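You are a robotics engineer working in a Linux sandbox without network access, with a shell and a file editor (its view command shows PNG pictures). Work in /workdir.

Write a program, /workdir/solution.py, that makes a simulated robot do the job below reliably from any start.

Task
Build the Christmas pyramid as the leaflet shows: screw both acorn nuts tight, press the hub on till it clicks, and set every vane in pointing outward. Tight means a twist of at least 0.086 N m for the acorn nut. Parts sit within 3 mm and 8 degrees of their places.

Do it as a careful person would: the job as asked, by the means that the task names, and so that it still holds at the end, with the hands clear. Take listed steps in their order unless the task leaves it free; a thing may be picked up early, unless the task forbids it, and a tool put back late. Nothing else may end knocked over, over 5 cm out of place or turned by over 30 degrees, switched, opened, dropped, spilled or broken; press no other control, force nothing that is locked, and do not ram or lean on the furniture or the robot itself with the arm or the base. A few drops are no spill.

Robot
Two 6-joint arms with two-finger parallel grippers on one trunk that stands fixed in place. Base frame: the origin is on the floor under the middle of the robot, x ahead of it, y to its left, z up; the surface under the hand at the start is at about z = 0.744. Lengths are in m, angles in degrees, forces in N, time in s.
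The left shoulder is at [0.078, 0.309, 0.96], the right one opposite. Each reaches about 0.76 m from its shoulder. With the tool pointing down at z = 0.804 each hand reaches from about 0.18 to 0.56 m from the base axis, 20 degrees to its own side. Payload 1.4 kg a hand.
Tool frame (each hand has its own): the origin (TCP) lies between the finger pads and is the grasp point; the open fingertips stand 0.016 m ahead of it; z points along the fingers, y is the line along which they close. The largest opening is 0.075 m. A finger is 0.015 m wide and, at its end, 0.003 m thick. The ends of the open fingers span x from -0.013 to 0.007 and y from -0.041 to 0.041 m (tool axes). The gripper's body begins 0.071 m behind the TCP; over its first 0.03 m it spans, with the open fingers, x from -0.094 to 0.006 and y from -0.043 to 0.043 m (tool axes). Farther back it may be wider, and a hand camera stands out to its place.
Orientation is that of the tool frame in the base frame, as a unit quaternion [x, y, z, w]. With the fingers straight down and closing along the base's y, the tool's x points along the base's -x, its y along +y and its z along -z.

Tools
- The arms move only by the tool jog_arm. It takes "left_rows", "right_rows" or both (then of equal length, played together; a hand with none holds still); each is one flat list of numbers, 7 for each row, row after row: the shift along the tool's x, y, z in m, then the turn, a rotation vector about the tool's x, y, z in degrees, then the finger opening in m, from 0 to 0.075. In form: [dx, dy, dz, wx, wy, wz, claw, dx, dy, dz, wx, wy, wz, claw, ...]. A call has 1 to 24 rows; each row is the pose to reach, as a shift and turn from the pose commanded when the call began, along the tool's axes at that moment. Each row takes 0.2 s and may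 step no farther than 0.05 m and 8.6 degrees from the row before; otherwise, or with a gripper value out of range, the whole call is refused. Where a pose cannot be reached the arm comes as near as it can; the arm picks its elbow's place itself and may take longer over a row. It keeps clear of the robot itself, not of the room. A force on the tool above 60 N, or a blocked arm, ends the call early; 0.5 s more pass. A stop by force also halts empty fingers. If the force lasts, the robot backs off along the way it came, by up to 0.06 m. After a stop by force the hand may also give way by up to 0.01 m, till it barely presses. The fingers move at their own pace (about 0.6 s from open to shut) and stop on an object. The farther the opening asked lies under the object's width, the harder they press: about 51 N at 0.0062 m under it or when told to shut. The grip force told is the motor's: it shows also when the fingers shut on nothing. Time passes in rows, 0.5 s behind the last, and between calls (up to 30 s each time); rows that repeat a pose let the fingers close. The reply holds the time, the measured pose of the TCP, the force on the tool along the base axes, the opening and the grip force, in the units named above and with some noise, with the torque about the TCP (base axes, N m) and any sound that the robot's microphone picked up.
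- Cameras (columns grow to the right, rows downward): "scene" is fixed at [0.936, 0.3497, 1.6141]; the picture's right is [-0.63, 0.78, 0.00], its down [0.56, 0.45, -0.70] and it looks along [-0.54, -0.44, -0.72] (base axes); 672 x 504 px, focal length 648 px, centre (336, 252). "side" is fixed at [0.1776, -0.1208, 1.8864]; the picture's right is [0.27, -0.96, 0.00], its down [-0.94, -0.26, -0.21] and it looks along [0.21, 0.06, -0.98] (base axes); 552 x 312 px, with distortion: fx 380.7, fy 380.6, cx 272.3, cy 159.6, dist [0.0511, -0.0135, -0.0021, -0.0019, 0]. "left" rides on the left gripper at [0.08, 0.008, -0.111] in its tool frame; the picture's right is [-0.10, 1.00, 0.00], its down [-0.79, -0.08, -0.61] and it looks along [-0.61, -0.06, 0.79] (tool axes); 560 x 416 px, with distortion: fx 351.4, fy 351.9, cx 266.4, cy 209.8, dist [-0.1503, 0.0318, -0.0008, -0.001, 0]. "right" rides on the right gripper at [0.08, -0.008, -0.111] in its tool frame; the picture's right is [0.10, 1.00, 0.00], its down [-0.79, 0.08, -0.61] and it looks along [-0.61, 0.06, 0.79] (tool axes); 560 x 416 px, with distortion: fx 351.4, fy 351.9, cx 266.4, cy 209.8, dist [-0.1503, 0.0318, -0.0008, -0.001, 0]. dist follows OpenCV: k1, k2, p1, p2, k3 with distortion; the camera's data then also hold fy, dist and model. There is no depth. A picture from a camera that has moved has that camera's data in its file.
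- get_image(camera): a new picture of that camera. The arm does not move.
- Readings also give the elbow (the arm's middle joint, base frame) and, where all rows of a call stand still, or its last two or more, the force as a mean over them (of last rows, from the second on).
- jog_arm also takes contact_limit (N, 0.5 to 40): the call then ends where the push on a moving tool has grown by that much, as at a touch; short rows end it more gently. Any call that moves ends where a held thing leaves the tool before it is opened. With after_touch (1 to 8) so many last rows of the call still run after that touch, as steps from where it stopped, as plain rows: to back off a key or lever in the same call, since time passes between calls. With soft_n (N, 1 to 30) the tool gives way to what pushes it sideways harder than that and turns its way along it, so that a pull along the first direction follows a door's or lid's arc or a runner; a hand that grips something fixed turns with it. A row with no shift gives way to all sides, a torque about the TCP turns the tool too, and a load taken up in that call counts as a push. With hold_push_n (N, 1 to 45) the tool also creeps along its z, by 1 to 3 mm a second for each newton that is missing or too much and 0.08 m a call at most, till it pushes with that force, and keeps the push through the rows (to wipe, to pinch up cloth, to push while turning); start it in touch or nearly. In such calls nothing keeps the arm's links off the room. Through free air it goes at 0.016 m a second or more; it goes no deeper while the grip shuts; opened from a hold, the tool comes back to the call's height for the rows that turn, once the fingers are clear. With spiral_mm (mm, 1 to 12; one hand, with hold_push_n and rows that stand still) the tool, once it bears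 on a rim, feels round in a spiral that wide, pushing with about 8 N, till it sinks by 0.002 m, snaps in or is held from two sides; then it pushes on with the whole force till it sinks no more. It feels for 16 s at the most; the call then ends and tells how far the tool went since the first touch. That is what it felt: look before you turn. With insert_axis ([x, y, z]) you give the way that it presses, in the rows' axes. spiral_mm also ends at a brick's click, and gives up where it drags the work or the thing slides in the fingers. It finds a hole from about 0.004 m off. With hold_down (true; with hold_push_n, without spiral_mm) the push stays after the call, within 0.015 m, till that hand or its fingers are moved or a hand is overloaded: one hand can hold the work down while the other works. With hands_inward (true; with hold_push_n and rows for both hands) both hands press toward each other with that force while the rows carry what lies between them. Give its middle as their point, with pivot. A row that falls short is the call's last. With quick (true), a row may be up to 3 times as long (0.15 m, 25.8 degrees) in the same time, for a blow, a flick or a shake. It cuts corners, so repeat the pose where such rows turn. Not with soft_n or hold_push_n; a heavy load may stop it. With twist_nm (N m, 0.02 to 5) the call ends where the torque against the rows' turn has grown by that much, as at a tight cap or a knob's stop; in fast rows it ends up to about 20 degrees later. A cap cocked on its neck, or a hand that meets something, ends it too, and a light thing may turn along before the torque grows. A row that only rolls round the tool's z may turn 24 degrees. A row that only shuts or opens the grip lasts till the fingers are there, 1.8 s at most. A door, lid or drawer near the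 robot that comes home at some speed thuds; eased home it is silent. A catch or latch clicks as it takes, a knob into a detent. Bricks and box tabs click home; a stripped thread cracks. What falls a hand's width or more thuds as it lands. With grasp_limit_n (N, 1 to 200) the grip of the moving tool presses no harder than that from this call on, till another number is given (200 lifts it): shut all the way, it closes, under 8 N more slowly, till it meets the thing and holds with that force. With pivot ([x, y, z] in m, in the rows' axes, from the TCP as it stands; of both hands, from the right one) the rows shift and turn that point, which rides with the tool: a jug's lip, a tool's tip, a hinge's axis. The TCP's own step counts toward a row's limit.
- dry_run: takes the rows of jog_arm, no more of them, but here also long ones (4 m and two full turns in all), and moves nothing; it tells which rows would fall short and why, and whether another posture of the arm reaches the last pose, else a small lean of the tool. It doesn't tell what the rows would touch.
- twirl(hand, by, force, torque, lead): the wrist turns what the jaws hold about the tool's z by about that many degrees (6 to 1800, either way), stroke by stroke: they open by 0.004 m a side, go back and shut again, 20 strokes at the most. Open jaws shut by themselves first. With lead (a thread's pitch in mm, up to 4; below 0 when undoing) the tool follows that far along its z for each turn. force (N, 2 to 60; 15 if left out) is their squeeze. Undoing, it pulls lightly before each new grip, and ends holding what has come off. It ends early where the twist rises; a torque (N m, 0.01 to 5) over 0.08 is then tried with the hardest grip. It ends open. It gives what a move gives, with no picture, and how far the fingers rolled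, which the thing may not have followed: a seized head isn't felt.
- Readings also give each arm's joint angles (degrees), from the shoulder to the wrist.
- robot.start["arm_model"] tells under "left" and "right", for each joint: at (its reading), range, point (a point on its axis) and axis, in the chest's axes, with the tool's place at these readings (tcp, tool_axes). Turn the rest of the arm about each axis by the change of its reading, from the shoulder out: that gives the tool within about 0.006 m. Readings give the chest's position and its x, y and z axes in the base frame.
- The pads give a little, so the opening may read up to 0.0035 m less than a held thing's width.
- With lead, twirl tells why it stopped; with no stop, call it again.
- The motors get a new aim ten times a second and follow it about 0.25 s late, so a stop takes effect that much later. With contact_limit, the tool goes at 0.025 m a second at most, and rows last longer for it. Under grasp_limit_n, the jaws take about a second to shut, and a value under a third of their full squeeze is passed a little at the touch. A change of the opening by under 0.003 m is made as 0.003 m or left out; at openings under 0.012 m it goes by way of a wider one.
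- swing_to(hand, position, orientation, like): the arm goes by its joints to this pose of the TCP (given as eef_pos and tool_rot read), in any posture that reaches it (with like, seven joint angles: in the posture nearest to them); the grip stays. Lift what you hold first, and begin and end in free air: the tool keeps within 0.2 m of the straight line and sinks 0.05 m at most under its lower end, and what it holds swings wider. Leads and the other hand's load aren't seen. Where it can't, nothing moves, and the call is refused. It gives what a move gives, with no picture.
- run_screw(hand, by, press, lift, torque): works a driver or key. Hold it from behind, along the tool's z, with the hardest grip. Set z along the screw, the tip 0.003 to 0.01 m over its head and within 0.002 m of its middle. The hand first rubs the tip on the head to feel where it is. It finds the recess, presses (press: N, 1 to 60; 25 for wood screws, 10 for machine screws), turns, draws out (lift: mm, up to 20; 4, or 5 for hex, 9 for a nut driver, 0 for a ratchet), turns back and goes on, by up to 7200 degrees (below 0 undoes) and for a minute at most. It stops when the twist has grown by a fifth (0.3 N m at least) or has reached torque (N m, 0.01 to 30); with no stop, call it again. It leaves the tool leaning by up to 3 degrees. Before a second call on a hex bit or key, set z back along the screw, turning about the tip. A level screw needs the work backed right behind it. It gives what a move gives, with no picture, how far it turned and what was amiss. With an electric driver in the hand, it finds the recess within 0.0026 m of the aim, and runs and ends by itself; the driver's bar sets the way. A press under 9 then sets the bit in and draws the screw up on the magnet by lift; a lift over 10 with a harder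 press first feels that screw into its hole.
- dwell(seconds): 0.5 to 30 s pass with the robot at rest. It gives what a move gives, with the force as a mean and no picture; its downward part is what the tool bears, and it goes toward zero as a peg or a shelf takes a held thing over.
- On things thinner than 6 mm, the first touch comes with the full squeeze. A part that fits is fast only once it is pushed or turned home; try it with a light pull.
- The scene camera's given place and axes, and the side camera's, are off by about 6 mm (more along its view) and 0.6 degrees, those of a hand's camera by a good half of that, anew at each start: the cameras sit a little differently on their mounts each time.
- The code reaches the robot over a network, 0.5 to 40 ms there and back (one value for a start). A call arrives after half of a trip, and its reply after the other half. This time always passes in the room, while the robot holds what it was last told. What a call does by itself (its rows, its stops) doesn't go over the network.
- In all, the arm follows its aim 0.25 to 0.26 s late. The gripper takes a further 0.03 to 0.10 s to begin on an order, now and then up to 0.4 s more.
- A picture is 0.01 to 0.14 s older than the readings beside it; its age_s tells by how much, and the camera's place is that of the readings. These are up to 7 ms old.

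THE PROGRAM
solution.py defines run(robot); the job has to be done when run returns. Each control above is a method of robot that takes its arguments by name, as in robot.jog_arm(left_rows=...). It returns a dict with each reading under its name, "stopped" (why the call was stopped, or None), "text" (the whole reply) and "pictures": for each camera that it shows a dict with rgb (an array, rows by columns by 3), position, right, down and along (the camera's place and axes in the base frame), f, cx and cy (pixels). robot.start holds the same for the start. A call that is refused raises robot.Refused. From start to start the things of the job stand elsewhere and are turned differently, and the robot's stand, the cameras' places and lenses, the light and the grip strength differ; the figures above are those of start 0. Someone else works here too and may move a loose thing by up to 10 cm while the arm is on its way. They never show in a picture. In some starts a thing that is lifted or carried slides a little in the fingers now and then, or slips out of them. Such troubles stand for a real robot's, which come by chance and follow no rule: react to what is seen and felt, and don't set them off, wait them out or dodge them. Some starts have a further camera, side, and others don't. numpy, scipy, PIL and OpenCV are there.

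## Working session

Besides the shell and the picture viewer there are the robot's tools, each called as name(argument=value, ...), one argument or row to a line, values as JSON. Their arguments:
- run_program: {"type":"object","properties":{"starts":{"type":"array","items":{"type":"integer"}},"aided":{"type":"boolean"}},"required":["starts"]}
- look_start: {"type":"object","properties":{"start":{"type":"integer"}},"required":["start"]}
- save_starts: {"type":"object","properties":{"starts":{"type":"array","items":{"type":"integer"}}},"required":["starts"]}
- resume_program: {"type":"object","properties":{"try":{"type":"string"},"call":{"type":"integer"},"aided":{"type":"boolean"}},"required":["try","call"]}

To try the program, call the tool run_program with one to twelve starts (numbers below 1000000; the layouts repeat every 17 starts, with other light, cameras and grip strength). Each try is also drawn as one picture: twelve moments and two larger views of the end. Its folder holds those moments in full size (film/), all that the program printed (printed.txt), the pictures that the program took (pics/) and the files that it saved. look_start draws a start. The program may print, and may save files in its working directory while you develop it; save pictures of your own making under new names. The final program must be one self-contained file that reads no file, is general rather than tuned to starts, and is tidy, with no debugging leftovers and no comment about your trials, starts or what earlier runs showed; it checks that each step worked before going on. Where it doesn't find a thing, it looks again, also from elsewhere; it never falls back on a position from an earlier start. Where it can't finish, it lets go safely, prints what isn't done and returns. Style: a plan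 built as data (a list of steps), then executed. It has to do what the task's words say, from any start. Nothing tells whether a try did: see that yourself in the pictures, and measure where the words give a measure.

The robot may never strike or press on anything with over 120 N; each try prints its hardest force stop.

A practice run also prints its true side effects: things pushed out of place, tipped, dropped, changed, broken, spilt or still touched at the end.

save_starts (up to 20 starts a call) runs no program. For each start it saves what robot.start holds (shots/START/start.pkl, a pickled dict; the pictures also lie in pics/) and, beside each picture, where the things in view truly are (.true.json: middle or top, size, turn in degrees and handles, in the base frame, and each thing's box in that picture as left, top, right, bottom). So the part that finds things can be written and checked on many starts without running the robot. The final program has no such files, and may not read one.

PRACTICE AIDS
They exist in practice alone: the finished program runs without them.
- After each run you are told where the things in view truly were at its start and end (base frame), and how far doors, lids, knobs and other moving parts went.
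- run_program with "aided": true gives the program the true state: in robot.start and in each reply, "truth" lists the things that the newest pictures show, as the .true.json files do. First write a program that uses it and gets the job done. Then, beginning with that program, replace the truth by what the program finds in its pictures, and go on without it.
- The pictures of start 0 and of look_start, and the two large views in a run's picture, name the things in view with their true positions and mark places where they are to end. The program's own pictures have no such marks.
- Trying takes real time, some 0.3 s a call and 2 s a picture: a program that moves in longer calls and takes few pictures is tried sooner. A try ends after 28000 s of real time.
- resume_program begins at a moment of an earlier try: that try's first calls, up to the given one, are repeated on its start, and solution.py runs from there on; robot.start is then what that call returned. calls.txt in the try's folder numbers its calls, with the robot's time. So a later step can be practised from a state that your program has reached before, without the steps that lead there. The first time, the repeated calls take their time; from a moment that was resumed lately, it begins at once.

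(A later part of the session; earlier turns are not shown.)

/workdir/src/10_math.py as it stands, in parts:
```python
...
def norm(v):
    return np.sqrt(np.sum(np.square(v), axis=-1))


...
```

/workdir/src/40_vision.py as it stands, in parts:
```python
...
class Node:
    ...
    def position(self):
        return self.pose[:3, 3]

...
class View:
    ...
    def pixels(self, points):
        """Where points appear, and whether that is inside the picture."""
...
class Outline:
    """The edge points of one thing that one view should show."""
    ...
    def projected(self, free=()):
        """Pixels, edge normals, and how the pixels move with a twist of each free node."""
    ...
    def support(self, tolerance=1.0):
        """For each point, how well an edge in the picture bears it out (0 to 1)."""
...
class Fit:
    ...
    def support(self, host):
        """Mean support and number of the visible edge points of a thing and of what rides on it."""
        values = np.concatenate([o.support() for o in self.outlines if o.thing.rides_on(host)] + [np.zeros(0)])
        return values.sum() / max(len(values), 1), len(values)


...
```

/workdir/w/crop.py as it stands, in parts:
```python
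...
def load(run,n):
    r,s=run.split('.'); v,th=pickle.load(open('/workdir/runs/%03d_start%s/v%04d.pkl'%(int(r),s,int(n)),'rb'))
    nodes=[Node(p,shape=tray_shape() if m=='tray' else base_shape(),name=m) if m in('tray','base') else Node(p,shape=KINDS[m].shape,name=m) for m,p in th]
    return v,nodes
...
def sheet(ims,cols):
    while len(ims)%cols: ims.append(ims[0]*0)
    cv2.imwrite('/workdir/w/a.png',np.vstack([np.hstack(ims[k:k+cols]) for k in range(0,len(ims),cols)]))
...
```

run_program(
  starts=[65,63,56,62,67,66,55,58,53,61,51,54],
)

```text
start 65: the program ran to its end; ended at 1988 s after 885 calls; force stops 0; side effects: none; picture: runs/038_start65/film.png
truly, at the start (base frame, m): carousel with spindle middle [0.457, 0.132, 0.831], turned -65.0 degrees; turned angel middle [0.43, 0.233, 0.777], turned 52.0 degrees; turned spruce middle [0.38, 0.395, 0.75], turned -17.0 degrees; turned pillar middle [0.485, 0.23, 0.825], turned -95.0 degrees; turned pillar middle [0.49, 0.29, 0.825], turned -95.0 degrees; cross beam middle [0.212, -0.048, 0.765], turned -95.0 degrees; pyramid vane middle [0.407, -0.245, 0.778], turned -5.0 degrees; pyramid vane middle [0.4, -0.325, 0.778], turned -5.0 degrees; pyramid vane middle [0.393, -0.404, 0.778], turned -5.0 degrees; pyramid vane middle [0.257, -0.232, 0.778], turned -5.0 degrees; pyramid vane middle [0.251, -0.312, 0.778], turned -5.0 degrees; pyramid vane middle [0.244, -0.392, 0.778], turned -5.0 degrees; wax tea light middle [0.215, 0.086, 0.76], turned -45.0 degrees; wax tea light middle [0.284, 0.192, 0.76], turned -65.0 degrees; wax tea light middle [0.289, 0.289, 0.76], turned 89.0 degrees; wax tea light middle [0.289, 0.358, 0.756], turned 59.0 degrees
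truly, at the end (base frame, m): carousel with spindle middle [0.37, -0.061, 0.852], turned -158.0 degrees; turned angel middle [0.358, -0.032, 0.801], turned -47.0 degrees; turned spruce middle [0.381, -0.09, 0.801], turned 155.0 degrees; turned pillar middle [0.364, -0.134, 0.829], turned -98.0 degrees; turned pillar middle [0.377, 0.013, 0.829], turned -98.0 degrees; cross beam middle [0.371, -0.061, 0.887], turned -95.0 degrees; pyramid vane middle [0.377, -0.126, 0.938], turned -84.0 degrees; pyramid vane middle [0.43, -0.088, 0.938], turned -24.0 degrees; pyramid vane middle [0.423, -0.023, 0.938], turned 36.0 degrees; pyramid vane middle [0.363, 0.004, 0.938], turned 96.0 degrees; pyramid vane middle [0.31, -0.034, 0.938], turned 156.0 degrees; pyramid vane middle [0.317, -0.1, 0.938], turned -144.0 degrees; wax tea light middle [0.431, -0.118, 0.772], turned -48.0 degrees; wax tea light middle [0.44, -0.016, 0.772], turned -63.0 degrees; wax tea light middle [0.301, -0.105, 0.772], turned 98.0 degrees; wax tea light middle [0.31, -0.004, 0.772], turned 22.0 degrees

start 63: the program ran to its end; ended at 2105 s after 971 calls; force stops 0; side effects: none; picture: runs/038_start63/film.png
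truly, at the start (base frame, m): carousel with spindle middle [0.437, 0.206, 0.833], turned -58.0 degrees; turned angel middle [0.459, 0.46, 0.752], turned 175.0 degrees; turned spruce middle [0.344, 0.398, 0.778], turned -125.0 degrees; turned pillar middle [0.454, 0.306, 0.827], turned -88.0 degrees; turned pillar middle [0.452, 0.366, 0.827], turned -88.0 degrees; cross beam middle [0.215, -0.002, 0.767], turned -88.0 degrees; pyramid vane middle [0.432, -0.175, 0.78], turned 2.0 degrees; pyramid vane middle [0.435, -0.255, 0.78], turned 2.0 degrees; pyramid vane middle [0.438, -0.335, 0.78], turned 2.0 degrees; pyramid vane middle [0.282, -0.18, 0.78], turned 2.0 degrees; pyramid vane middle [0.285, -0.26, 0.78], turned 2.0 degrees; pyramid vane middle [0.288, -0.34, 0.78], turned 2.0 degrees; wax tea light middle [0.282, 0.255, 0.762], turned -177.0 degrees; wax tea light middle [0.232, 0.219, 0.762], turned -88.0 degrees; wax tea light middle [0.229, 0.289, 0.762], turned -88.0 degrees; wax tea light middle [0.246, 0.388, 0.762], turned 94.0 degrees
truly, at the end (base frame, m): carousel with spindle middle [0.372, -0.006, 0.854], turned -62.0 degrees; turned angel middle [0.345, -0.021, 0.802], turned 69.0 degrees; turned spruce middle [0.399, 0.008, 0.802], turned -90.0 degrees; turned pillar middle [0.371, -0.08, 0.831], turned 176.0 degrees; turned pillar middle [0.373, 0.068, 0.831], turned -93.0 degrees; cross beam middle [0.372, -0.007, 0.889], turned -91.0 degrees; pyramid vane middle [0.42, 0.038, 0.94], turned 43.0 degrees; pyramid vane middle [0.357, 0.058, 0.94], turned 103.0 degrees; pyramid vane middle [0.434, -0.025, 0.94], turned -17.0 degrees; pyramid vane middle [0.309, 0.013, 0.94], turned 163.0 degrees; pyramid vane middle [0.324, -0.051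, 0.94], turned -137.0 degrees; pyramid vane middle [0.386, -0.07, 0.94], turned -77.0 degrees; wax tea light middle [0.438, 0.044, 0.774], turned -84.0 degrees; wax tea light middle [0.436, -0.058, 0.774], turned -80.0 degrees; wax tea light middle [0.306, -0.056, 0.774], turned 161.0 degrees; wax tea light middle [0.307, 0.046, 0.774], turned 107.0 degrees

start 56: the program ran to its end; ended at 2068 s after 878 calls; force stops 0; side effects: none; picture: runs/038_start56/film.png
truly, at the start (base frame, m): carousel with spindle middle [0.452, 0.184, 0.825], turned -60.0 degrees; turned angel middle [0.424, 0.4, 0.759], turned 21.0 degrees; turned spruce middle [0.412, 0.326, 0.771], turned 71.0 degrees; turned pillar middle [0.472, 0.285, 0.82], turned -90.0 degrees; turned pillar middle [0.471, 0.345, 0.82], turned -90.0 degrees; cross beam middle [0.224, -0.016, 0.76], turned -90.0 degrees; pyramid vane middle [0.435, -0.196, 0.772], turned 0.0 degrees; pyramid vane middle [0.435, -0.276, 0.772], turned 0.0 degrees; pyramid vane middle [0.435, -0.356, 0.772], turned 0.0 degrees; pyramid vane middle [0.285, -0.196, 0.772], turned 0.0 degrees; pyramid vane middle [0.285, -0.276, 0.772], turned 0.0 degrees; pyramid vane middle [0.285, -0.356, 0.772], turned 0.0 degrees; wax tea light middle [0.247, 0.134, 0.755], turned -90.0 degrees; wax tea light middle [0.195, 0.215, 0.752], turned 164.0 degrees; wax tea light middle [0.247, 0.274, 0.755], turned -90.0 degrees; wax tea light middle [0.264, 0.347, 0.755], turned -18.0 degrees
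truly, at the end (base frame, m): carousel with spindle middle [0.396, -0.027, 0.846], turned -89.0 degrees; turned angel middle [0.427, -0.026, 0.795], turned -11.0 degrees; turned spruce middle [0.365, -0.027, 0.795], turned -157.0 degrees; turned pillar middle [0.374, 0.112, 0.757], turned 110.0 degrees; turned pillar middle [0.458, 0.32, 0.821], turned -87.0 degrees; cross beam middle [0.224, -0.017, 0.76], turned -90.0 degrees; pyramid vane middle [0.435, -0.196, 0.772], turned 0.0 degrees; pyramid vane middle [0.435, -0.276, 0.772], turned 0.0 degrees; pyramid vane middle [0.436, -0.356, 0.772], turned 0.0 degrees; pyramid vane middle [0.285, -0.196, 0.772], turned 0.0 degrees; pyramid vane middle [0.285, -0.276, 0.772], turned 0.0 degrees; pyramid vane middle [0.286, -0.356, 0.772], turned 0.0 degrees; wax tea light middle [0.461, -0.079, 0.767], turned -124.0 degrees; wax tea light middle [0.331, 0.025, 0.767], turned -115.0 degrees; wax tea light middle [0.463, 0.024, 0.767], turned 56.0 degrees; wax tea light middle [0.33, -0.077, 0.767], turned -175.0 degrees

start 62: the program ran to its end; ended at 1868 s after 846 calls; force stops 0; side effects: none; picture: runs/038_start62/film.png
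truly, at the start (base frame, m): carousel with spindle middle [0.474, 0.152, 0.84], turned -11.0 degrees; turned angel middle [0.359, 0.311, 0.785], turned -35.0 degrees; turned spruce middle [0.453, 0.38, 0.786], turned -97.0 degrees; turned pillar middle [0.504, 0.277, 0.834], turned -94.0 degrees; turned pillar middle [0.508, 0.336, 0.834], turned -94.0 degrees; cross beam middle [0.232, -0.003, 0.774], turned -94.0 degrees; pyramid vane middle [0.428, -0.199, 0.787], turned -4.0 degrees; pyramid vane middle [0.422, -0.279, 0.787], turned -4.0 degrees; pyramid vane middle [0.416, -0.359, 0.787], turned -4.0 degrees; pyramid vane middle [0.279, -0.188, 0.787], turned -4.0 degrees; pyramid vane middle [0.273, -0.267, 0.787], turned -4.0 degrees; pyramid vane middle [0.267, -0.347, 0.787], turned -4.0 degrees; wax tea light middle [0.243, 0.126, 0.769], turned 136.0 degrees; wax tea light middle [0.273, 0.214, 0.769], turned -94.0 degrees; wax tea light middle [0.269, 0.308, 0.769], turned -141.0 degrees; wax tea light middle [0.342, 0.414, 0.757], turned -50.0 degrees
truly, at the end (base frame, m): carousel with spindle middle [0.391, -0.015, 0.861], turned 62.0 degrees; turned angel middle [0.418, -0.029, 0.809], turned -50.0 degrees; turned spruce middle [0.363, 0.0, 0.81], turned -26.0 degrees; turned pillar middle [0.385, -0.088, 0.838], turned 171.0 degrees; turned pillar middle [0.397, 0.058, 0.838], turned -97.0 degrees; cross beam middle [0.391, -0.015, 0.896], turned -95.0 degrees; pyramid vane middle [0.327, 0.0, 0.947], turned 167.0 degrees; pyramid vane middle [0.371, 0.048, 0.947], turned 107.0 degrees; pyramid vane middle [0.346, -0.062, 0.947], turned -133.0 degrees; pyramid vane middle [0.435, 0.033, 0.947], turned 47.0 degrees; pyramid vane middle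 [0.454, -0.03, 0.947], turned -13.0 degrees; pyramid vane middle [0.409, -0.077, 0.947], turned -73.0 degrees; wax tea light middle [0.452, -0.071, 0.781], turned 147.0 degrees; wax tea light middle [0.461, 0.03, 0.781], turned -2.0 degrees; wax tea light middle [0.322, -0.061, 0.781], turned 65.0 degrees; wax tea light middle [0.33, 0.041, 0.781], turned -75.0 degrees

start 67: the program ran to its end; ended at 1855 s after 852 calls; force stops 0; side effects: none; picture: runs/038_start67/film.png
truly, at the start (base frame, m): carousel with spindle middle [0.494, 0.185, 0.827], turned -67.0 degrees; turned angel middle [0.482, 0.414, 0.746], turned 129.0 degrees; turned spruce middle [0.461, 0.327, 0.773], turned 113.0 degrees; turned pillar middle [0.525, 0.282, 0.821], turned -97.0 degrees; turned pillar middle [0.532, 0.342, 0.821], turned -97.0 degrees; cross beam middle [0.243, 0.014, 0.761], turned -97.0 degrees; pyramid vane middle [0.43, -0.19, 0.774], turned -7.0 degrees; pyramid vane middle [0.421, -0.269, 0.774], turned -7.0 degrees; pyramid vane middle [0.411, -0.349, 0.774], turned -7.0 degrees; pyramid vane middle [0.281, -0.172, 0.774], turned -7.0 degrees; pyramid vane middle [0.272, -0.252, 0.774], turned -7.0 degrees; pyramid vane middle [0.262, -0.331, 0.774], turned -7.0 degrees; wax tea light middle [0.227, 0.149, 0.752], turned 76.0 degrees; wax tea light middle [0.283, 0.252, 0.756], turned 33.0 degrees; wax tea light middle [0.31, 0.309, 0.756], turned 76.0 degrees; wax tea light middle [0.338, 0.381, 0.756], turned 82.0 degrees
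truly, at the end (base frame, m): carousel with spindle middle [0.4, -0.005, 0.848], turned 29.0 degrees; turned angel middle [0.416, -0.032, 0.797], turned -101.0 degrees; turned spruce middle [0.385, 0.023, 0.797], turned -173.0 degrees; turned pillar middle [0.392, -0.079, 0.825], turned 169.0 degrees; turned pillar middle [0.409, 0.068, 0.825], turned -100.0 degrees; cross beam middle [0.401, -0.005, 0.883], turned -97.0 degrees; pyramid vane middle [0.348, -0.044, 0.934], turned -144.0 degrees; pyramid vane middle [0.408, -0.07, 0.934], turned -83.0 degrees; pyramid vane middle [0.46, -0.031, 0.934], turned -23.0 degrees; pyramid vane middle [0.453, 0.034, 0.934], turned 37.0 degrees; pyramid vane middle [0.393, 0.06, 0.934], turned 97.0 degrees; pyramid vane middle [0.34, 0.021, 0.934], turned 157.0 degrees; wax tea light middle [0.472, 0.038, 0.768], turned 156.0 degrees; wax tea light middle [0.459, -0.064, 0.768], turned 111.0 degrees; wax tea light middle [0.33, -0.048, 0.768], turned 49.0 degrees; wax tea light middle [0.342, 0.053, 0.768], turned 101.0 degrees

start 66: the program ran to its end; ended at 2021 s after 934 calls; force stops 0; side effects: none; picture: runs/038_start66/film.png
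truly, at the start (base frame, m): carousel with spindle middle [0.535, 0.201, 0.826], turned -56.0 degrees; turned angel middle [0.445, 0.31, 0.771], turned -26.0 degrees; turned spruce middle [0.362, 0.324, 0.772], turned 13.0 degrees; turned pillar middle [0.548, 0.302, 0.82], turned -86.0 degrees; turned pillar middle [0.543, 0.362, 0.82], turned -86.0 degrees; cross beam middle [0.32, -0.015, 0.76], turned -86.0 degrees; pyramid vane middle [0.543, -0.18, 0.773], turned 4.0 degrees; pyramid vane middle [0.549, -0.259, 0.773], turned 4.0 degrees; pyramid vane middle [0.554, -0.339, 0.773], turned 4.0 degrees; pyramid vane middle [0.393, -0.19, 0.773], turned 4.0 degrees; pyramid vane middle [0.399, -0.27, 0.773], turned 4.0 degrees; pyramid vane middle [0.405, -0.35, 0.773], turned 4.0 degrees; wax tea light middle [0.273, 0.221, 0.751], turned -69.0 degrees; wax tea light middle [0.347, 0.253, 0.755], turned 43.0 degrees; wax tea light middle [0.477, 0.407, 0.751], turned -170.0 degrees; wax tea light middle [0.306, 0.377, 0.755], turned 52.0 degrees
truly, at the end (base frame, m): carousel with spindle middle [0.48, -0.003, 0.847], turned -173.0 degrees; turned angel middle [0.483, -0.034, 0.795], turned 58.0 degrees; turned spruce middle [0.476, 0.028, 0.796], turned 48.0 degrees; turned pillar middle [0.485, -0.077, 0.824], turned -89.0 degrees; turned pillar middle [0.475, 0.071, 0.824], turned -88.0 degrees; cross beam middle [0.479, -0.003, 0.882], turned -86.0 degrees; pyramid vane middle [0.497, -0.066, 0.933], turned -74.0 degrees; pyramid vane middle [0.543, -0.019, 0.933], turned -14.0 degrees; pyramid vane middle [0.434, -0.05, 0.933], turned -134.0 degrees; pyramid vane middle [0.462, 0.06, 0.933], turned 106.0 degrees; pyramid vane middle [0.525,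 0.044, 0.933], turned 46.0 degrees; pyramid vane middle [0.416, 0.013, 0.933], turned 166.0 degrees; wax tea light middle [0.548, -0.049, 0.767], turned 175.0 degrees; wax tea light middle [0.541, 0.053, 0.767], turned -29.0 degrees; wax tea light middle [0.411, 0.043, 0.767], turned 162.0 degrees; wax tea light middle [0.418, -0.059, 0.767], turned -64.0 degrees

start 55: the program ran to its end; ended at 2103 s after 988 calls; force stops 0; side effects: none; picture: runs/038_start55/film.png
truly, at the start (base frame, m): carousel with spindle middle [0.574, 0.069, 0.833], turned -76.0 degrees; turned angel middle [0.535, 0.187, 0.778], turned -119.0 degrees; turned spruce middle [0.564, 0.237, 0.779], turned -79.0 degrees; turned pillar middle [0.601, 0.181, 0.827], turned -91.0 degrees; turned pillar middle [0.602, 0.241, 0.827], turned -91.0 degrees; cross beam middle [0.346, -0.113, 0.767], turned -91.0 degrees; pyramid vane middle [0.552, -0.298, 0.78], turned -1.0 degrees; pyramid vane middle [0.55, -0.378, 0.78], turned -1.0 degrees; pyramid vane middle [0.549, -0.458, 0.78], turned -1.0 degrees; pyramid vane middle [0.402, -0.294, 0.78], turned -1.0 degrees; pyramid vane middle [0.4, -0.374, 0.78], turned -1.0 degrees; pyramid vane middle [0.399, -0.454, 0.78], turned -1.0 degrees; wax tea light middle [0.339, 0.043, 0.762], turned -13.0 degrees; wax tea light middle [0.323, 0.116, 0.759], turned -1.0 degrees; wax tea light middle [0.421, 0.225, 0.762], turned 128.0 degrees; wax tea light middle [0.411, 0.295, 0.758], turned -102.0 degrees
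truly, at the end (base frame, m): carousel with spindle middle [0.505, -0.117, 0.854], turned -147.0 degrees; turned angel middle [0.521, -0.143, 0.802], turned 115.0 degrees; turned spruce middle [0.488, -0.091, 0.803], turned 177.0 degrees; turned pillar middle [0.503, -0.191, 0.831], turned -95.0 degrees; turned pillar middle [0.506, -0.043, 0.831], turned -91.0 degrees; cross beam middle [0.505, -0.117, 0.889], turned 89.0 degrees; pyramid vane middle [0.476, -0.058, 0.94], turned 116.0 degrees; pyramid vane middle [0.541, -0.063, 0.94], turned 56.0 degrees; pyramid vane middle [0.57, -0.121, 0.94], turned -4.0 degrees; pyramid vane middle [0.468, -0.172, 0.941], turned -124.0 degrees; pyramid vane middle [0.534, -0.176, 0.94], turned -64.0 degrees; pyramid vane middle [0.44, -0.113, 0.94], turned 176.0 degrees; wax tea light middle [0.568, -0.169, 0.774], turned -69.0 degrees; wax tea light middle [0.572, -0.067, 0.774], turned -156.0 degrees; wax tea light middle [0.438, -0.166, 0.774], turned 46.0 degrees; wax tea light middle [0.44, -0.064, 0.774], turned -160.0 degrees

start 58: the program ran to its end; ended at 2643 s after 1166 calls; force stops 0; side effects: none; picture: runs/038_start58/film.png
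truly, at the start (base frame, m): carousel with spindle middle [0.564, -0.009, 0.832], turned -67.0 degrees; turned angel middle [0.42, 0.253, 0.751], turned -10.0 degrees; turned spruce middle [0.5, 0.245, 0.751], turned -21.0 degrees; turned pillar middle [0.596, 0.088, 0.826], turned -97.0 degrees; turned pillar middle [0.603, 0.148, 0.826], turned -97.0 degrees; cross beam middle [0.313, -0.18, 0.766], turned -97.0 degrees; pyramid vane middle [0.5, -0.384, 0.779], turned -7.0 degrees; pyramid vane middle [0.491, -0.463, 0.779], turned -7.0 degrees; pyramid vane middle [0.481, -0.543, 0.779], turned -7.0 degrees; pyramid vane middle [0.351, -0.366, 0.779], turned -7.0 degrees; pyramid vane middle [0.342, -0.445, 0.779], turned -7.0 degrees; pyramid vane middle [0.332, -0.525, 0.779], turned -7.0 degrees; wax tea light middle [0.334, -0.052, 0.761], turned -51.0 degrees; wax tea light middle [0.363, 0.036, 0.761], turned -97.0 degrees; wax tea light middle [0.455, 0.1, 0.761], turned 141.0 degrees; wax tea light middle [0.535, 0.098, 0.761], turned -31.0 degrees
truly, at the end (base frame, m): carousel with spindle middle [0.471, -0.198, 0.853], turned -149.0 degrees; turned angel middle [0.487, -0.225, 0.802], turned -93.0 degrees; turned spruce middle [0.455, -0.172, 0.802], turned 122.0 degrees; turned pillar middle [0.461, -0.272, 0.83], turned -101.0 degrees; turned pillar middle [0.48, -0.125, 0.83], turned -100.0 degrees; cross beam middle [0.47, -0.199, 0.888], turned 83.0 degrees; pyramid vane middle [0.518, -0.244, 0.939], turned -44.0 degrees; pyramid vane middle [0.534, -0.181, 0.939], turned 16.0 degrees; pyramid vane middle [0.424, -0.152, 0.939], turned 136.0 degrees; pyramid vane middle [0.487, -0.135, 0.939], turned 76.0 degrees; pyramid vane middle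 [0.408, -0.216, 0.939], turned -164.0 degrees; pyramid vane middle [0.455, -0.262, 0.939], turned -104.0 degrees; wax tea light middle [0.53, -0.257, 0.773], turned -49.0 degrees; wax tea light middle [0.542, -0.155, 0.773], turned -109.0 degrees; wax tea light middle [0.412, -0.139, 0.773], turned 136.0 degrees; wax tea light middle [0.399, -0.24, 0.773], turned 17.0 degrees

start 53: the program ran to its end; ended at 2512 s after 1189 calls; force stops 0; side effects: none; picture: runs/038_start53/film.png
truly, at the start (base frame, m): carousel with spindle middle [0.525, 0.25, 0.83], turned -59.0 degrees; turned angel middle [0.443, 0.386, 0.776], turned -14.0 degrees; turned spruce middle [0.47, 0.496, 0.749], turned 171.0 degrees; turned pillar middle [0.544, 0.35, 0.825], turned -89.0 degrees; turned pillar middle [0.543, 0.41, 0.825], turned -89.0 degrees; cross beam middle [0.3, 0.046, 0.765], turned -89.0 degrees; pyramid vane middle [0.514, -0.131, 0.777], turned 1.0 degrees; pyramid vane middle [0.515, -0.21, 0.777], turned 1.0 degrees; pyramid vane middle [0.516, -0.29, 0.777], turned 1.0 degrees; pyramid vane middle [0.364, -0.133, 0.777], turned 1.0 degrees; pyramid vane middle [0.365, -0.213, 0.777], turned 1.0 degrees; pyramid vane middle [0.366, -0.293, 0.777], turned 1.0 degrees; wax tea light middle [0.278, 0.265, 0.76], turned 63.0 degrees; wax tea light middle [0.267, 0.404, 0.757], turned -72.0 degrees; wax tea light middle [0.35, 0.356, 0.76], turned 177.0 degrees; wax tea light middle [0.329, 0.432, 0.76], turned 6.0 degrees
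truly, at the end (base frame, m): carousel with spindle middle [0.459, 0.049, 0.851], turned 131.0 degrees; turned angel middle [0.482, 0.069, 0.8], turned 75.0 degrees; turned spruce middle [0.435, 0.029, 0.8], turned -170.0 degrees; turned pillar middle [0.46, -0.025, 0.829], turned 178.0 degrees; turned pillar middle [0.458, 0.123, 0.829], turned -92.0 degrees; cross beam middle [0.459, 0.048, 0.887], turned -89.0 degrees; pyramid vane middle [0.393, 0.054, 0.937], turned 176.0 degrees; pyramid vane middle [0.422, -0.005, 0.937], turned -124.0 degrees; pyramid vane middle [0.487, -0.01, 0.937], turned -64.0 degrees; pyramid vane middle [0.43, 0.108, 0.937], turned 116.0 degrees; pyramid vane middle [0.524, 0.044, 0.937], turned -4.0 degrees; pyramid vane middle [0.496, 0.103, 0.937], turned 56.0 degrees; wax tea light middle [0.525, -0.001, 0.772], turned -64.0 degrees; wax tea light middle [0.524, 0.101, 0.772], turned 15.0 degrees; wax tea light middle [0.395, -0.003, 0.772], turned 117.0 degrees; wax tea light middle [0.393, 0.098, 0.772], turned 7.0 degrees

start 61: the program ran to its end; ended at 1807 s after 845 calls; force stops 0; side effects: none; picture: runs/038_start61/film.png
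truly, at the start (base frame, m): carousel with spindle middle [0.552, 0.218, 0.827], turned -60.0 degrees; turned angel middle [0.361, 0.332, 0.773], turned 67.0 degrees; turned spruce middle [0.513, 0.321, 0.773], turned -73.0 degrees; turned pillar middle [0.573, 0.318, 0.822], turned -90.0 degrees; turned pillar middle [0.573, 0.378, 0.822], turned -90.0 degrees; cross beam middle [0.321, 0.02, 0.762], turned -90.0 degrees; pyramid vane middle [0.53, -0.162, 0.775], turned 0.0 degrees; pyramid vane middle [0.529, -0.242, 0.775], turned 0.0 degrees; pyramid vane middle [0.529, -0.322, 0.775], turned 0.0 degrees; pyramid vane middle [0.38, -0.16, 0.775], turned 0.0 degrees; pyramid vane middle [0.379, -0.24, 0.775], turned 0.0 degrees; pyramid vane middle [0.379, -0.32, 0.775], turned 0.0 degrees; wax tea light middle [0.317, 0.155, 0.757], turned 86.0 degrees; wax tea light middle [0.306, 0.281, 0.757], turned -28.0 degrees; wax tea light middle [0.402, 0.411, 0.757], turned 94.0 degrees; wax tea light middle [0.348, 0.38, 0.757], turned -90.0 degrees
truly, at the end (base frame, m): carousel with spindle middle [0.48, 0.018, 0.848], turned -91.0 degrees; turned angel middle [0.511, 0.018, 0.797], turned -163.0 degrees; turned spruce middle [0.449, 0.019, 0.797], turned 52.0 degrees; turned pillar middle [0.461, 0.23, 0.759], turned -70.0 degrees; turned pillar middle [0.48, -0.055, 0.826], turned 180.0 degrees; cross beam middle [0.321, 0.02, 0.762], turned -90.0 degrees; pyramid vane middle [0.53, -0.162, 0.775], turned 0.0 degrees; pyramid vane middle [0.529, -0.242, 0.775], turned 0.0 degrees; pyramid vane middle [0.529, -0.322, 0.775], turned 0.0 degrees; pyramid vane middle [0.38, -0.16, 0.775], turned 0.0 degrees; pyramid vane middle [0.379, -0.24, 0.775],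 turned 0.0 degrees; pyramid vane middle [0.379, -0.32, 0.775], turned 0.0 degrees; wax tea light middle [0.545, -0.034, 0.769], turned 63.0 degrees; wax tea light middle [0.546, 0.069, 0.769], turned 62.0 degrees; wax tea light middle [0.416, 0.071, 0.769], turned 93.0 degrees; wax tea light middle [0.415, -0.032, 0.769], turned -117.0 degrees

start 51: the program ran to its end; ended at 1870 s after 865 calls; force stops 0; side effects: none; picture: runs/038_start51/film.png
truly, at the start (base frame, m): carousel with spindle middle [0.526, 0.007, 0.835], turned -171.0 degrees; turned angel middle [0.485, 0.249, 0.769], turned -110.0 degrees; turned spruce middle [0.336, 0.183, 0.781], turned 5.0 degrees; turned pillar middle [0.557, 0.123, 0.829], turned -96.0 degrees; turned pillar middle [0.563, 0.182, 0.829], turned -96.0 degrees; cross beam middle [0.28, -0.152, 0.769], turned -96.0 degrees; pyramid vane middle [0.472, -0.351, 0.782], turned -6.0 degrees; pyramid vane middle [0.464, -0.431, 0.782], turned -6.0 degrees; pyramid vane middle [0.456, -0.511, 0.782], turned -6.0 degrees; pyramid vane middle [0.322, -0.337, 0.782], turned -6.0 degrees; pyramid vane middle [0.315, -0.416, 0.782], turned -6.0 degrees; pyramid vane middle [0.307, -0.496, 0.782], turned -6.0 degrees; wax tea light middle [0.341, 0.044, 0.764], turned 178.0 degrees; wax tea light middle [0.269, 0.07, 0.759], turned -146.0 degrees; wax tea light middle [0.332, 0.135, 0.764], turned -96.0 degrees; wax tea light middle [0.336, 0.261, 0.758], turned -126.0 degrees
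truly, at the end (base frame, m): carousel with spindle middle [0.441, -0.167, 0.856], turned -114.0 degrees; turned angel middle [0.412, -0.154, 0.805], turned -42.0 degrees; turned spruce middle [0.47, -0.179, 0.805], turned 79.0 degrees; turned pillar middle [0.435, -0.24, 0.833], turned -99.0 degrees; turned pillar middle [0.448, -0.093, 0.833], turned -99.0 degrees; cross beam middle [0.441, -0.167, 0.891], turned 85.0 degrees; pyramid vane middle [0.382, -0.139, 0.942], turned 155.0 degrees; pyramid vane middle [0.501, -0.194, 0.942], turned -25.0 degrees; pyramid vane middle [0.447, -0.232, 0.942], turned -85.0 degrees; pyramid vane middle [0.388, -0.204, 0.942], turned -145.0 degrees; pyramid vane middle [0.435, -0.102, 0.942], turned 95.0 degrees; pyramid vane middle [0.495, -0.129, 0.942], turned 35.0 degrees; wax tea light middle [0.511, -0.121, 0.776], turned 179.0 degrees; wax tea light middle [0.502, -0.223, 0.776], turned 125.0 degrees; wax tea light middle [0.372, -0.212, 0.776], turned 38.0 degrees; wax tea light middle [0.381, -0.11, 0.776], turned 160.0 degrees

start 54: the program ran to its end; ended at 1932 s after 877 calls; force stops 0; side effects: none; picture: runs/038_start54/film.png
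truly, at the start (base frame, m): carousel with spindle middle [0.507, 0.141, 0.823], turned -65.0 degrees; turned angel middle [0.439, 0.302, 0.769], turned -82.0 degrees; turned spruce middle [0.464, 0.392, 0.742], turned 173.0 degrees; turned pillar middle [0.535, 0.239, 0.818], turned -95.0 degrees; turned pillar middle [0.539, 0.299, 0.818], turned -95.0 degrees; cross beam middle [0.262, -0.04, 0.758], turned -95.0 degrees; pyramid vane middle [0.457, -0.236, 0.77], turned -5.0 degrees; pyramid vane middle [0.451, -0.316, 0.77], turned -5.0 degrees; pyramid vane middle [0.445, -0.395, 0.77], turned -5.0 degrees; pyramid vane middle [0.308, -0.224, 0.77], turned -5.0 degrees; pyramid vane middle [0.302, -0.304, 0.77], turned -5.0 degrees; pyramid vane middle [0.295, -0.383, 0.77], turned -5.0 degrees; wax tea light middle [0.298, 0.108, 0.753], turned -95.0 degrees; wax tea light middle [0.304, 0.178, 0.753], turned -95.0 degrees; wax tea light middle [0.309, 0.248, 0.753], turned -95.0 degrees; wax tea light middle [0.307, 0.306, 0.753], turned 179.0 degrees
truly, at the end (base frame, m): carousel with spindle middle [0.421, -0.053, 0.844], turned -151.0 degrees; turned angel middle [0.406, -0.025, 0.793], turned -92.0 degrees; turned spruce middle [0.436, -0.08, 0.793], turned 175.0 degrees; turned pillar middle [0.415, -0.126, 0.822], turned -97.0 degrees; turned pillar middle [0.427, 0.021, 0.822], turned -96.0 degrees; cross beam middle [0.421, -0.053, 0.88], turned -94.0 degrees; pyramid vane middle [0.428, -0.118, 0.93], turned -83.0 degrees; pyramid vane middle [0.481, -0.078, 0.93], turned -23.0 degrees; pyramid vane middle [0.368, -0.092, 0.93], turned -143.0 degrees; pyramid vane middle [0.473, -0.014, 0.93], turned 37.0 degrees; pyramid vane middle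 [0.413, 0.012, 0.93], turned 97.0 degrees; pyramid vane middle [0.361, -0.027, 0.93], turned 157.0 degrees; wax tea light middle [0.483, -0.108, 0.765], turned -77.0 degrees; wax tea light middle [0.49, -0.007, 0.765], turned -95.0 degrees; wax tea light middle [0.352, -0.098, 0.765], turned 130.0 degrees; wax tea light middle [0.36, 0.004, 0.765], turned -135.0 degrees
```

```bash
cd /workdir && cat w/tr.sh w/s.sh; bash w/tr.sh 038 2>&1 | cut -c1-220 | head -120
```

```text
#!/bin/bash
# troubles of a run
for d in runs/$1_start*; do echo "### $d"; awk '/^==/{s=$0} /^(set in|screw tight|press home|check|Stopped|Not done|Traceback|The pyr|END|[A-Za-z]*Error)/{ sub(/== /,"",s); split(s,a,"call "); split(a[2],b," "); print "  @" b[1], substr($0,1,110)}' $d/log.txt; done
#!/bin/bash
# s.sh RUN START from to : compact log by call number
awk -v a=$3 -v b=$4 '/^==/{split($0,x,"call "); n=x[2]+0} /^  (look|grip|watch|poised|lowered|twist|screw_tight|!!|set_in|carry_out) [0-9]/{n=$2+0} n>=a&&n<=b' runs/$1_start$2/log.txt | awk '/^  sight/{if(p){print;p=0}else p=1;next}{print}' | grep -v "${X:-zzzz}" | sed -E 's/ g [0-9].*//; s/ +/ /g; s/\[ /[/g; s/ \]/]/g; s/(-?0)\.([] ])/0\2/g; s/ wall.*//' | cut -c1-${W:-100}
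### runs/038_start51
  @128 set in tea light: the tea light slipped out of the fingers
  @856 The pyramid is built.
  @856 END wall 3585 cpu 146
### runs/038_start53
  @78 set in spruce: the spruce is not where it was
  @754 set in vane: the vane does not go in
  @1181 The pyramid is built.
  @1181 END wall 5008 cpu 201
### runs/038_start54
  @26 set in carousel: the carousel is not where it was
  @73 set in spruce: the spruce cannot be set down as it is held
  @868 The pyramid is built.
  @868 END wall 3618 cpu 174
### runs/038_start55
  @166 set in tea light: the tea light cannot be set down as it is held
  @491 set in nut: the nut does not go in
  @979 The pyramid is built.
  @979 END wall 4103 cpu 170
### runs/038_start56
  @26 set in carousel: the carousel is not where it was
  @142 set in tea light: the tea light slipped out of the fingers
  @161 set in tea light: the tea light does not go in
  @370 set in pillar: the pillar does not go in
  @469 set in pillar: the pillar does not go in
  @597 set in pillar: the pillar does not go in
  @717 set in pillar: the pillar slipped out of the fingers
  @730 set in pillar: the pillar slipped out of the fingers
  @815 set in pillar: the pillar cannot be set down as it is held
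  @815 Not done: set in pillar, set in pillar, check pyramid, set in beam, set in nut, screw tight nut, set in nut, s
  @815 END wall 3733 cpu 227
### runs/038_start58
  @114 set in angel: the angel does not go in
  @322 set in tea light: the tea light slipped out of the fingers
  @335 set in tea light: the tea light cannot be set down as it is held
  @479 set in tea light: the tea light cannot be taken where it lies
  @661 set in nut: the nut slipped out of the fingers
  @796 set in nut: the nut is not between the fingers
  @1157 The pyramid is built.
  @1157 END wall 4582 cpu 264
### runs/038_start61
  @237 set in pillar: the pillar slipped out of the fingers
  @302 set in pillar: the pillar slipped out of the fingers
  @314 set in pillar: the pillar does not go in
  @426 set in pillar: the pillar does not go in
  @535 set in pillar: the pillar does not go in
  @635 set in pillar: the pillar does not go in
  @746 set in pillar: the pillar does not go in
  @746 Not done: set in pillar, check pyramid, set in beam, set in nut, screw tight nut, set in nut, screw tight nut,
  @746 END wall 3264 cpu 164
### runs/038_start62
  @30 set in carousel: the carousel is not where it was
  @72 set in spruce: the spruce is not where it was
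  @459 set in nut: the nut cannot be set down as it is held
  @838 The pyramid is built.
  @838 END wall 3636 cpu 159
### runs/038_start63
  @134 set in tea light: the tea light is not where it was
  @169 set in tea light: the tea light slipped out of the fingers
  @460 set in nut: the nut does not go in
  @962 The pyramid is built.
  @962 END wall 4276 cpu 202
### runs/038_start65
  @874 The pyramid is built.
  @874 END wall 3629 cpu 199
### runs/038_start66
  @132 set in tea light: the tea light does not go in
  @926 The pyramid is built.
  @926 END wall 4060 cpu 163
### runs/038_start67
  @844 The pyramid is built.
  @844 END wall 3538 cpu 167
```

```bash
cd /workdir && X='look.*q 0.[5-9]' W=130 bash w/s.sh 038 56 368 520 | head -90
```

```text
 still_there tea light q 0.91 156 [-0.4 -0.2 -0.8 -1.2 -0.1 0] 0.78/65 0.93/91
== set in pillar attempt 0 call 370 t 856
 choose take pillar L pose 0 grip 0 yaw 315 lean 21 cost 0.9
 pick pillar q 0.82 284 [0.6 -0.3 0 -0.2 -0.2 0]
 grip 378 [0.1 -0.1 1.7 -0.1 -0.2 0.2] w 19.6
 watch 382 2 angle 87 dist 356
 sight pillar q 0.61 482 [6.9 0.8 8.3 -0.2 0.1 0.8] 0.52/161 0.64/321
 poised 389 [0 -0.7 1.1 -0.1 0 0]
 lowered 392 False [2.1 -1.7 16.3 -0.8 -0.7 0.1] w 19.8
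 sight pillar q 0.77 494 [0.7 0 4.1 0.9 -1. 2.1] 0.70/164 0.76/330
 poised 396 [0.1 0 -0.1 0 0 0.1]
 lowered 399 False [0.2 -0.7 10.3 -0.2 -0.3 -0.1] w 19.8
 sight pillar q 0.77 493 [0.6 0.2 0.1 0.7 0.3 2.1] 0.71/164 0.78/329
 poised 403 [-0.2 -0.1 0.9 0.1 0.1 0]
 lowered 406 False [0.4 -0.2 10.4 -0.2 -0.1 0] w 19.8
 sight pillar q 0.78 493 [0.5 0 0 0.7 0.3 1.9] 0.72/164 0.78/329
 poised 410 [-0.3 0.1 -0.9 0 0 0]
 lowered 413 False [0.9 -0.7 10.9 -0.2 -0.2 0] w 19.8
 sight pillar q 0.76 496 [0.6 0 -0.4 0.5 0.3 1.3] 0.70/164 0.76/332
 poised 422 [0.6 -0.6 0.5 -0.1 -0.1 -0.1]
 lowered 425 False [0.3 -0.5 10.4 -0.2 -0.2 0] w 19.8
 sight pillar q 0.77 496 [0.6 0.2 -0.3 0.7 0.3 2.1] 0.72/164 0.78/332
 poised 429 [0.1 -0.1 0.8 0 0 -0.1]
 lowered 432 False [1. 0.1 11.2 0.2 -0.4 0.1] w 19.8
 sight pillar q 0.78 495 [0.5 0.1 -0.1 0.8 0.2 2.4] 0.71/166 0.78/329
 poised 438 [-0.6 0.2 -1.2 0.1 0 -0.1]
 lowered 441 False [0.9 -0.1 10.3 -0.2 -0.2 -0.1] w 19.8
 sight pillar q 0.77 493 [0.6 0 -0.3 1. 0.3 2.4] 0.70/165 0.77/328
 poised 449 [0.4 0.1 -0.7 0 -0.1 0]
 lowered 452 False [0.7 -0.5 10.6 -0.2 -0.3 0] w 19.8
set in pillar: the pillar does not go in
 put_down [90 300 2.] [0 0 1.]
 watch 458 2 angle 78 dist 285
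 sight pillar q 0.76 531 [0.9 0.1 -0.6 0.6 0.4 1.4] 0.69/203 0.77/328
 poised 462 [0.2 0.3 0.8 0.1 0 0]
 lowered 465 True [-0.2 0.1 -0.6 0 0 0.1] w 19.6
 sight pillar q 0.76 502 [0.7 -0.1 -1. 0 0.1 0] 0.60/176 0.71/326
 sits [-0.7 0.6 0.4 0 0.1 0]
== set in pillar attempt 1 call 469 t 1067
 choose take pillar L pose 0 grip 0 yaw 45 lean 21 cost 0.9
 pick pillar q 0.79 284 [0.1 0.7 -0.1 0.4 0 0]
 grip 476 [-0.5 -0.2 0.1 0.2 0 0] w 19.4
 watch 480 2 angle 87 dist 355
 sight pillar q 0.77 444 [0.5 -1.2 0.3 1.6 0.2 2.6] 0.71/148 0.79/296
 poised 485 [0.1 -0.1 0.7 -0.1 -0.1 0]
 lowered 490 False [2.8 -5.6 9.6 -1.3 -1.2 -0.2] w 19.4
 sight pillar q 0.75 450 [8.2 0.5 -3.5 0.5 4.3 2.] 0.69/148 0.76/302
 poised 499 [-0.2 -1. 0.7 -0.1 -0.1 -0.1]
 lowered 504 False [4. -3.9 8.3 -1.2 -1. 0] w 19.2
 sight pillar q 0.75 444 [7.9 0.4 -4.3 0.7 4.2 1.7] 0.71/144 0.75/300
 poised 509 [-0.2 0.4 -1.6 0.1 0.1 0]
 lowered 514 False [4.5 -6.1 8.2 -1.3 -1.1 -0.2] w 19.2
 sight pillar q 0.78 419 [8.9 0.4 -6. 0.3 4.8 0.8] 0.67/142 0.81/277
```

```bash
cd /workdir && X='look.*q 0.[5-9]' W=130 bash w/s.sh 038 61 237 380 | head -90; cat w/ov.py w/crop.py
```

```text
 still_there tea light q 0.90 146 [0.1 0.9 -0.3 0.2 -0.1 0] 0.85/52 0.80/94
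== set in pillar attempt 0 call 237 t 534
 choose take pillar L pose 0 grip 0 yaw 45 lean 21 cost 1.1
 pick pillar q 0.80 278 [0.4 0.4 0 0.1 -0.1 0]
 grip 244 [0.3 -1.5 0.9 0.1 0.1 0.1] w 19.6
 !! 246 jog_arm ['heard: thud', 'stopped in row 8 (left hand): the held thing left the tool; the commanded pose is now the measure
set in pillar: the pillar slipped out of the fingers
== set in pillar attempt 1 call 249 t 560
 inspect pillar [39. 291. 139.] tilt 0
 examine 0.44 pillar [158. 159. -5.] tilt 38
 examine 0.46 pillar [-34. 21. 18.] tilt 8
 inspect pillar [-34. 21. 18.] tilt 8
 inspect pillar [158. 159. -5.] tilt 38
 examine 0.81 pillar [16. 305. 10] tilt 91
 inspect pillar [16. 305. 10] tilt 91
 examine 0.77 pillar [16. 305. 10] tilt 90
 choose take pillar L pose 1 grip 0 yaw 45 lean 21 cost 1.1
 pick pillar q 0.82 282 [0.5 0.4 0 0.1 -0.2 0]
 grip 281 [-0.5 -0.3 1.7 0.2 0.1 0] w 19.6
 watch 285 2 angle 80 dist 353
 sight pillar q 0.79 435 [0.3 -0.7 1. 0.2 0.4 -0.3] 0.78/148 0.79/287
 poised 292 [0.1 -0.6 0.4 -0.1 0 -0.1]
 lowered 296 True [-0.5 -0.1 -0.8 0.1 0 -0.2] w 19.6
 sight pillar q 0.77 400 [0.1 0.1 0.3 0 0.2 0] 0.72/128 0.79/272
 sits [0.4 0.5 -0.1 0.2 0 -0.1]
 still_there pillar q 0.78 470 [0.2 0.1 -0.1 -0.1 0 0] 0.74/188 0.80/282
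== set in pillar attempt 0 call 302 t 678
 choose take pillar L pose 0 grip 0 yaw 0 lean -164 cost inf
 choose take pillar L pose 0 grip 0 yaw 165 lean -92 cost 1.5
 choose stopover pillar L pose 43 grip 0 yaw 180 lean -92 cost 6.3
 pick pillar q 0.83 298 [0.3 0.8 -0.5 -0.6 -0.3 -0.1]
 grip 309 [0.4 0.7 0.8 -0.1 -0.1 0.1] w 18.9
 put_down [37. 505. -2.] [-0.87 0.5 0]
 !! 311 jog_arm ['stopped in row 8 (left hand): the held thing left the tool; the commanded pose is now the measured one']
set in pillar: the pillar slipped out of the fingers
== set in pillar attempt 1 call 314 t 706
 inspect pillar [35. 348. 107.] tilt 92
 examine 0.63 pillar [-83. 189. 10] tilt 90
 examine 0.49 pillar [-218. 600 -2.] tilt 93
 examine 0.45 pillar [193. 156. -11.] tilt 0
 examine 0.44 pillar [-59. 95. 1.] tilt 0
 examine 0.46 pillar [-35. 14. 20] tilt 24
 examine 0.42 pillar [-118. -37. 28.] tilt 89
 inspect pillar [-83. 189. 10] tilt 90
 examine 0.72 pillar [44. 238. 10] tilt 90
 choose take pillar L pose 0 grip 0 yaw 180 lean -76 cost 4.2
 pick pillar q 0.77 303 [0.5 0.6 0.5 0.9 0 -0.2]
 grip 327 [-0.3 -0.1 1.1 0.1 0.2 -0.1] w 19.2
 watch 332 2 angle 77 dist 285
 sight pillar q 0.75 363 [1.5 -0.1 0.9 0.2 0.7 0] 0.72/178 0.72/185
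 poised 338 [0.7 0 -0.6 0 -0.3 -0.2]
 lowered 341 False [1.2 0.3 11.6 -1. -0.1 0] w 18.9
 sight pillar q 0.74 390 [-0.6 0.4 -0.8 -0.9 -0.6 0.1] 0.67/212 0.70/178
 poised 348 [0.4 -0.1 0.6 0 -0.3 -0.1]
 lowered 351 False [0.2 -0.4 11.1 -0.7 -0.1 -0.1] w 18.9
 sight pillar q 0.74 382 [0.3 -0.2 -0.2 -0.4 0 0.2] 0.67/203 0.73/179
 poised 358 [0.7 0.2 0.5 0 0.1 0.1]
 lowered 361 False [-0.3 -1. 11.2 -0.9 -0.1 -0.4] w 18.9
 sight pillar q 0.76 354 [-0.5 0.2 -2.3 -0.6 -1. 0.1] 0.72/179 0.73/175
 poised 369 [0.2 0.5 0.2 0.1 0.1 -0.1]
 lowered 372 False [1.7 0.8 12.2 -0.8 -0.6 -0.3] w 18.9
 sight pillar q 0.72 370 [0.3 -0.1 1. -0.1 0.5 0] 0.68/198 0.69/172
import sys,glob,cv2,numpy as np
d=sorted(glob.glob('/workdir/runs/%03d_start%s'%(int(sys.argv[1].split('.')[0]),sys.argv[1].split('.')[1] if '.' in sys.argv[1] else '*')))[0]
cols=int(sys.argv[2]); W=int(sys.argv[3]); ims=[]
for n in sys.argv[4:]:
    n,*c=n.split(':')
    for f in sorted(glob.glob(d+'/o%04d*.jpg'%int(n))):
        im=cv2.imread(f)
        if c: x,y,r=map(int,c); im=im[max(y-r*3//4,0):y+r*3//4,max(x-r,0):x+r]
        im=cv2.resize(im,(W,W*3//4),interpolation=cv2.INTER_AREA if im.shape[1]>W else cv2.INTER_CUBIC); cv2.putText(im,f[len(d)+2:-4],(4,16),0,.55,(0,255,255),2); ims.append(im)
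while len(ims)%cols: ims.append(ims[0]*0)
cv2.imwrite('/workdir/w/a.png',np.vstack([np.hstack(ims[k:k+cols]) for k in range(0,len(ims),cols)]))
"""crop.py cols size RUN.START:N:name[:k] ...   zoomed crops round a part with the current model"""
from harness import *
def load(run,n):
    r,s=run.split('.'); v,th=pickle.load(open('/workdir/runs/%03d_start%s/v%04d.pkl'%(int(r),s,int(n)),'rb'))
    nodes=[Node(p,shape=tray_shape() if m=='tray' else base_shape(),name=m) if m in('tray','base') else Node(p,shape=KINDS[m].shape,name=m) for m,p in th]
    return v,nodes
def crop(v,node,nodes,size=300,r=None,tag='',dots=True):
    c=v.pixels(node.middle[None])[0][0]; r=r or 1.25*node.shape.radius*v.focal[0]/norm(node.middle-v.camera.position); s=size/(2*r)
    im=cv2.warpAffine((255*(v.rgb/255)**.8)[...,::-1].astype(np.float32),np.array([[s,0,size/2-s*c[0]],[0,s,size/2-s*c[1]]]),(size,size),flags=cv2.INTER_CUBIC).clip(0,255).astype(np.uint8).copy()
    o=Outline(v,node,nodes)
    if len(o.points) and dots:
        for p,q in zip(o.projected()[0],o.support()): cv2.circle(im,tuple(np.round((p-c)*s+size/2).astype(int)),1,(0,255,0) if q>.4 else (255,255,0),-1)
    cv2.putText(im,tag,(3,13),0,.45,(0,255,255),1); return im
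def sheet(ims,cols):
    while len(ims)%cols: ims.append(ims[0]*0)
    cv2.imwrite('/workdir/w/a.png',np.vstack([np.hstack(ims[k:k+cols]) for k in range(0,len(ims),cols)]))
def nearest(v,nodes,name): return min([n for n in nodes if n.name==name],key=lambda n:norm(n.middle-apply(v.camera.pose,[0,0,.16])))
if __name__=='__main__':
    ims=[]
    for a in sys.argv[4:]:
        run,ns=a.split(':')
        for n in ns.split(','):
            v,nodes=load(run,n); ims.append(crop(v,nearest(v,nodes,sys.argv[3].replace('_',' ')),nodes,int(sys.argv[2]),tag=run+':'+n))
    sheet(ims,int(sys.argv[1]))
```

```bash
cd /workdir/w && ls ../runs/038_start56/v03[7-9]*.pkl ../runs/038_start56/v04*.pkl | xargs -n1 basename | tr '\n' ' '; cat > foot.py <<'E'
"""foot.py cols size name radius(mm) RUN.START:N,N  crops round a part's origin"""
from crop import *
ims=[]
for a in sys.argv[5:]:
    run,ns=a.split(':')
    for n in ns.split(','):
        v,nodes=load(run,n); nd=max([x for x in nodes if x.name==sys.argv[3].replace('_',' ')],key=lambda x:x.position[2])
        class F: pass
        size=int(sys.argv[2]); c=v.pixels(nd.position[None])[0][0]; r=float(sys.argv[4])*MM*v.focal[0]/norm(nd.position-v.camera.position); s=size/(2*r)
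        im=cv2.warpAffine((255*(v.rgb/255)**.8)[...,::-1].astype(np.float32),np.array([[s,0,size/2-s*c[0]],[0,s,size/2-s*c[1]]]),(size,size),flags=cv2.INTER_CUBIC).clip(0,255).astype(np.uint8).copy()
        for node in nodes:
            o=Outline(v,node,nodes)
            if len(o.points):
                for p,q in zip(o.projected()[0],o.support()): cv2.circle(im,tuple(np.round((p-c)*s+size/2).astype(int)),1,(0,255,0) if q>.4 else (255,255,0),-1)
        cv2.putText(im,run+':'+n,(3,13),0,.45,(0,0,255),1); ims.append(im)
sheet(ims,int(sys.argv[1]))
E
python foot.py 4 300 pillar 40 38.56:383,384,393,394,407,408,442,443,481,482,491,492
```

```text
v0370.pkl v0375.pkl v0383.pkl v0384.pkl v0394.pkl v0395.pkl v0401.pkl v0402.pkl v0408.pkl v0409.pkl v0415.pkl v0416.pkl v0427.pkl v0428.pkl v0434.pkl v0435.pkl v0443.pkl v0444.pkl v0459.pkl v0460.pkl v0466.pkl v0467.pkl v0473.pkl v0481.pkl v0482.pkl v0492.pkl v0493.pkl Traceback (most recent call last):
  File "/workdir/w/foot.py", line 7, in <module>
    v,nodes=load(run,n); nd=max([x for x in nodes if x.name==sys.argv[3].replace('_',' ')],key=lambda x:x.position[2])
            ~~~~^^^^^^^
  File "/workdir/w/crop.py", line 4, in load
    r,s=run.split('.'); v,th=pickle.load(open('/workdir/runs/%03d_start%s/v%04d.pkl'%(int(r),s,int(n)),'rb'))
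                                         ~~~~^^^^^^^^^^^^^^^^^^^^^^^^^^^^^^^^^^^^^^^^^^^^^^^^^^^^^^^^^^^^^^^
FileNotFoundError: [Errno 2] No such file or directory: '/workdir/runs/038_start56/v0393.pkl'
```

View /workdir/w/a.png

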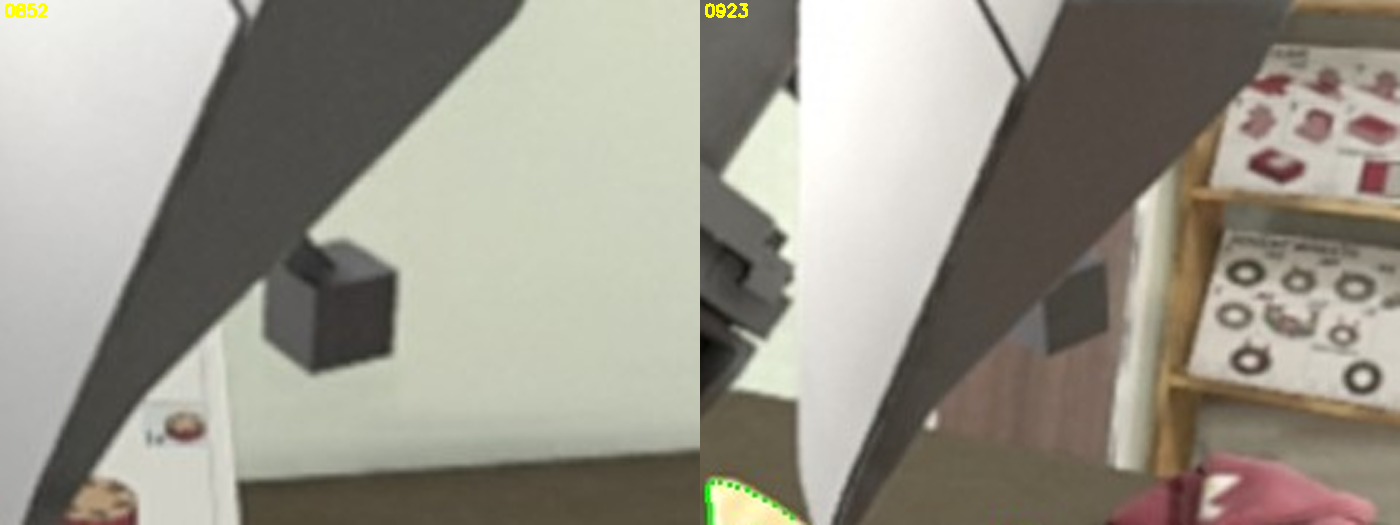

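```bash
cd /workdir/w && python foot.py 4 330 pillar 40 38.56:383,384,394,395,408,409,443,444,481,482,492,493
```

```text
(no output)
```

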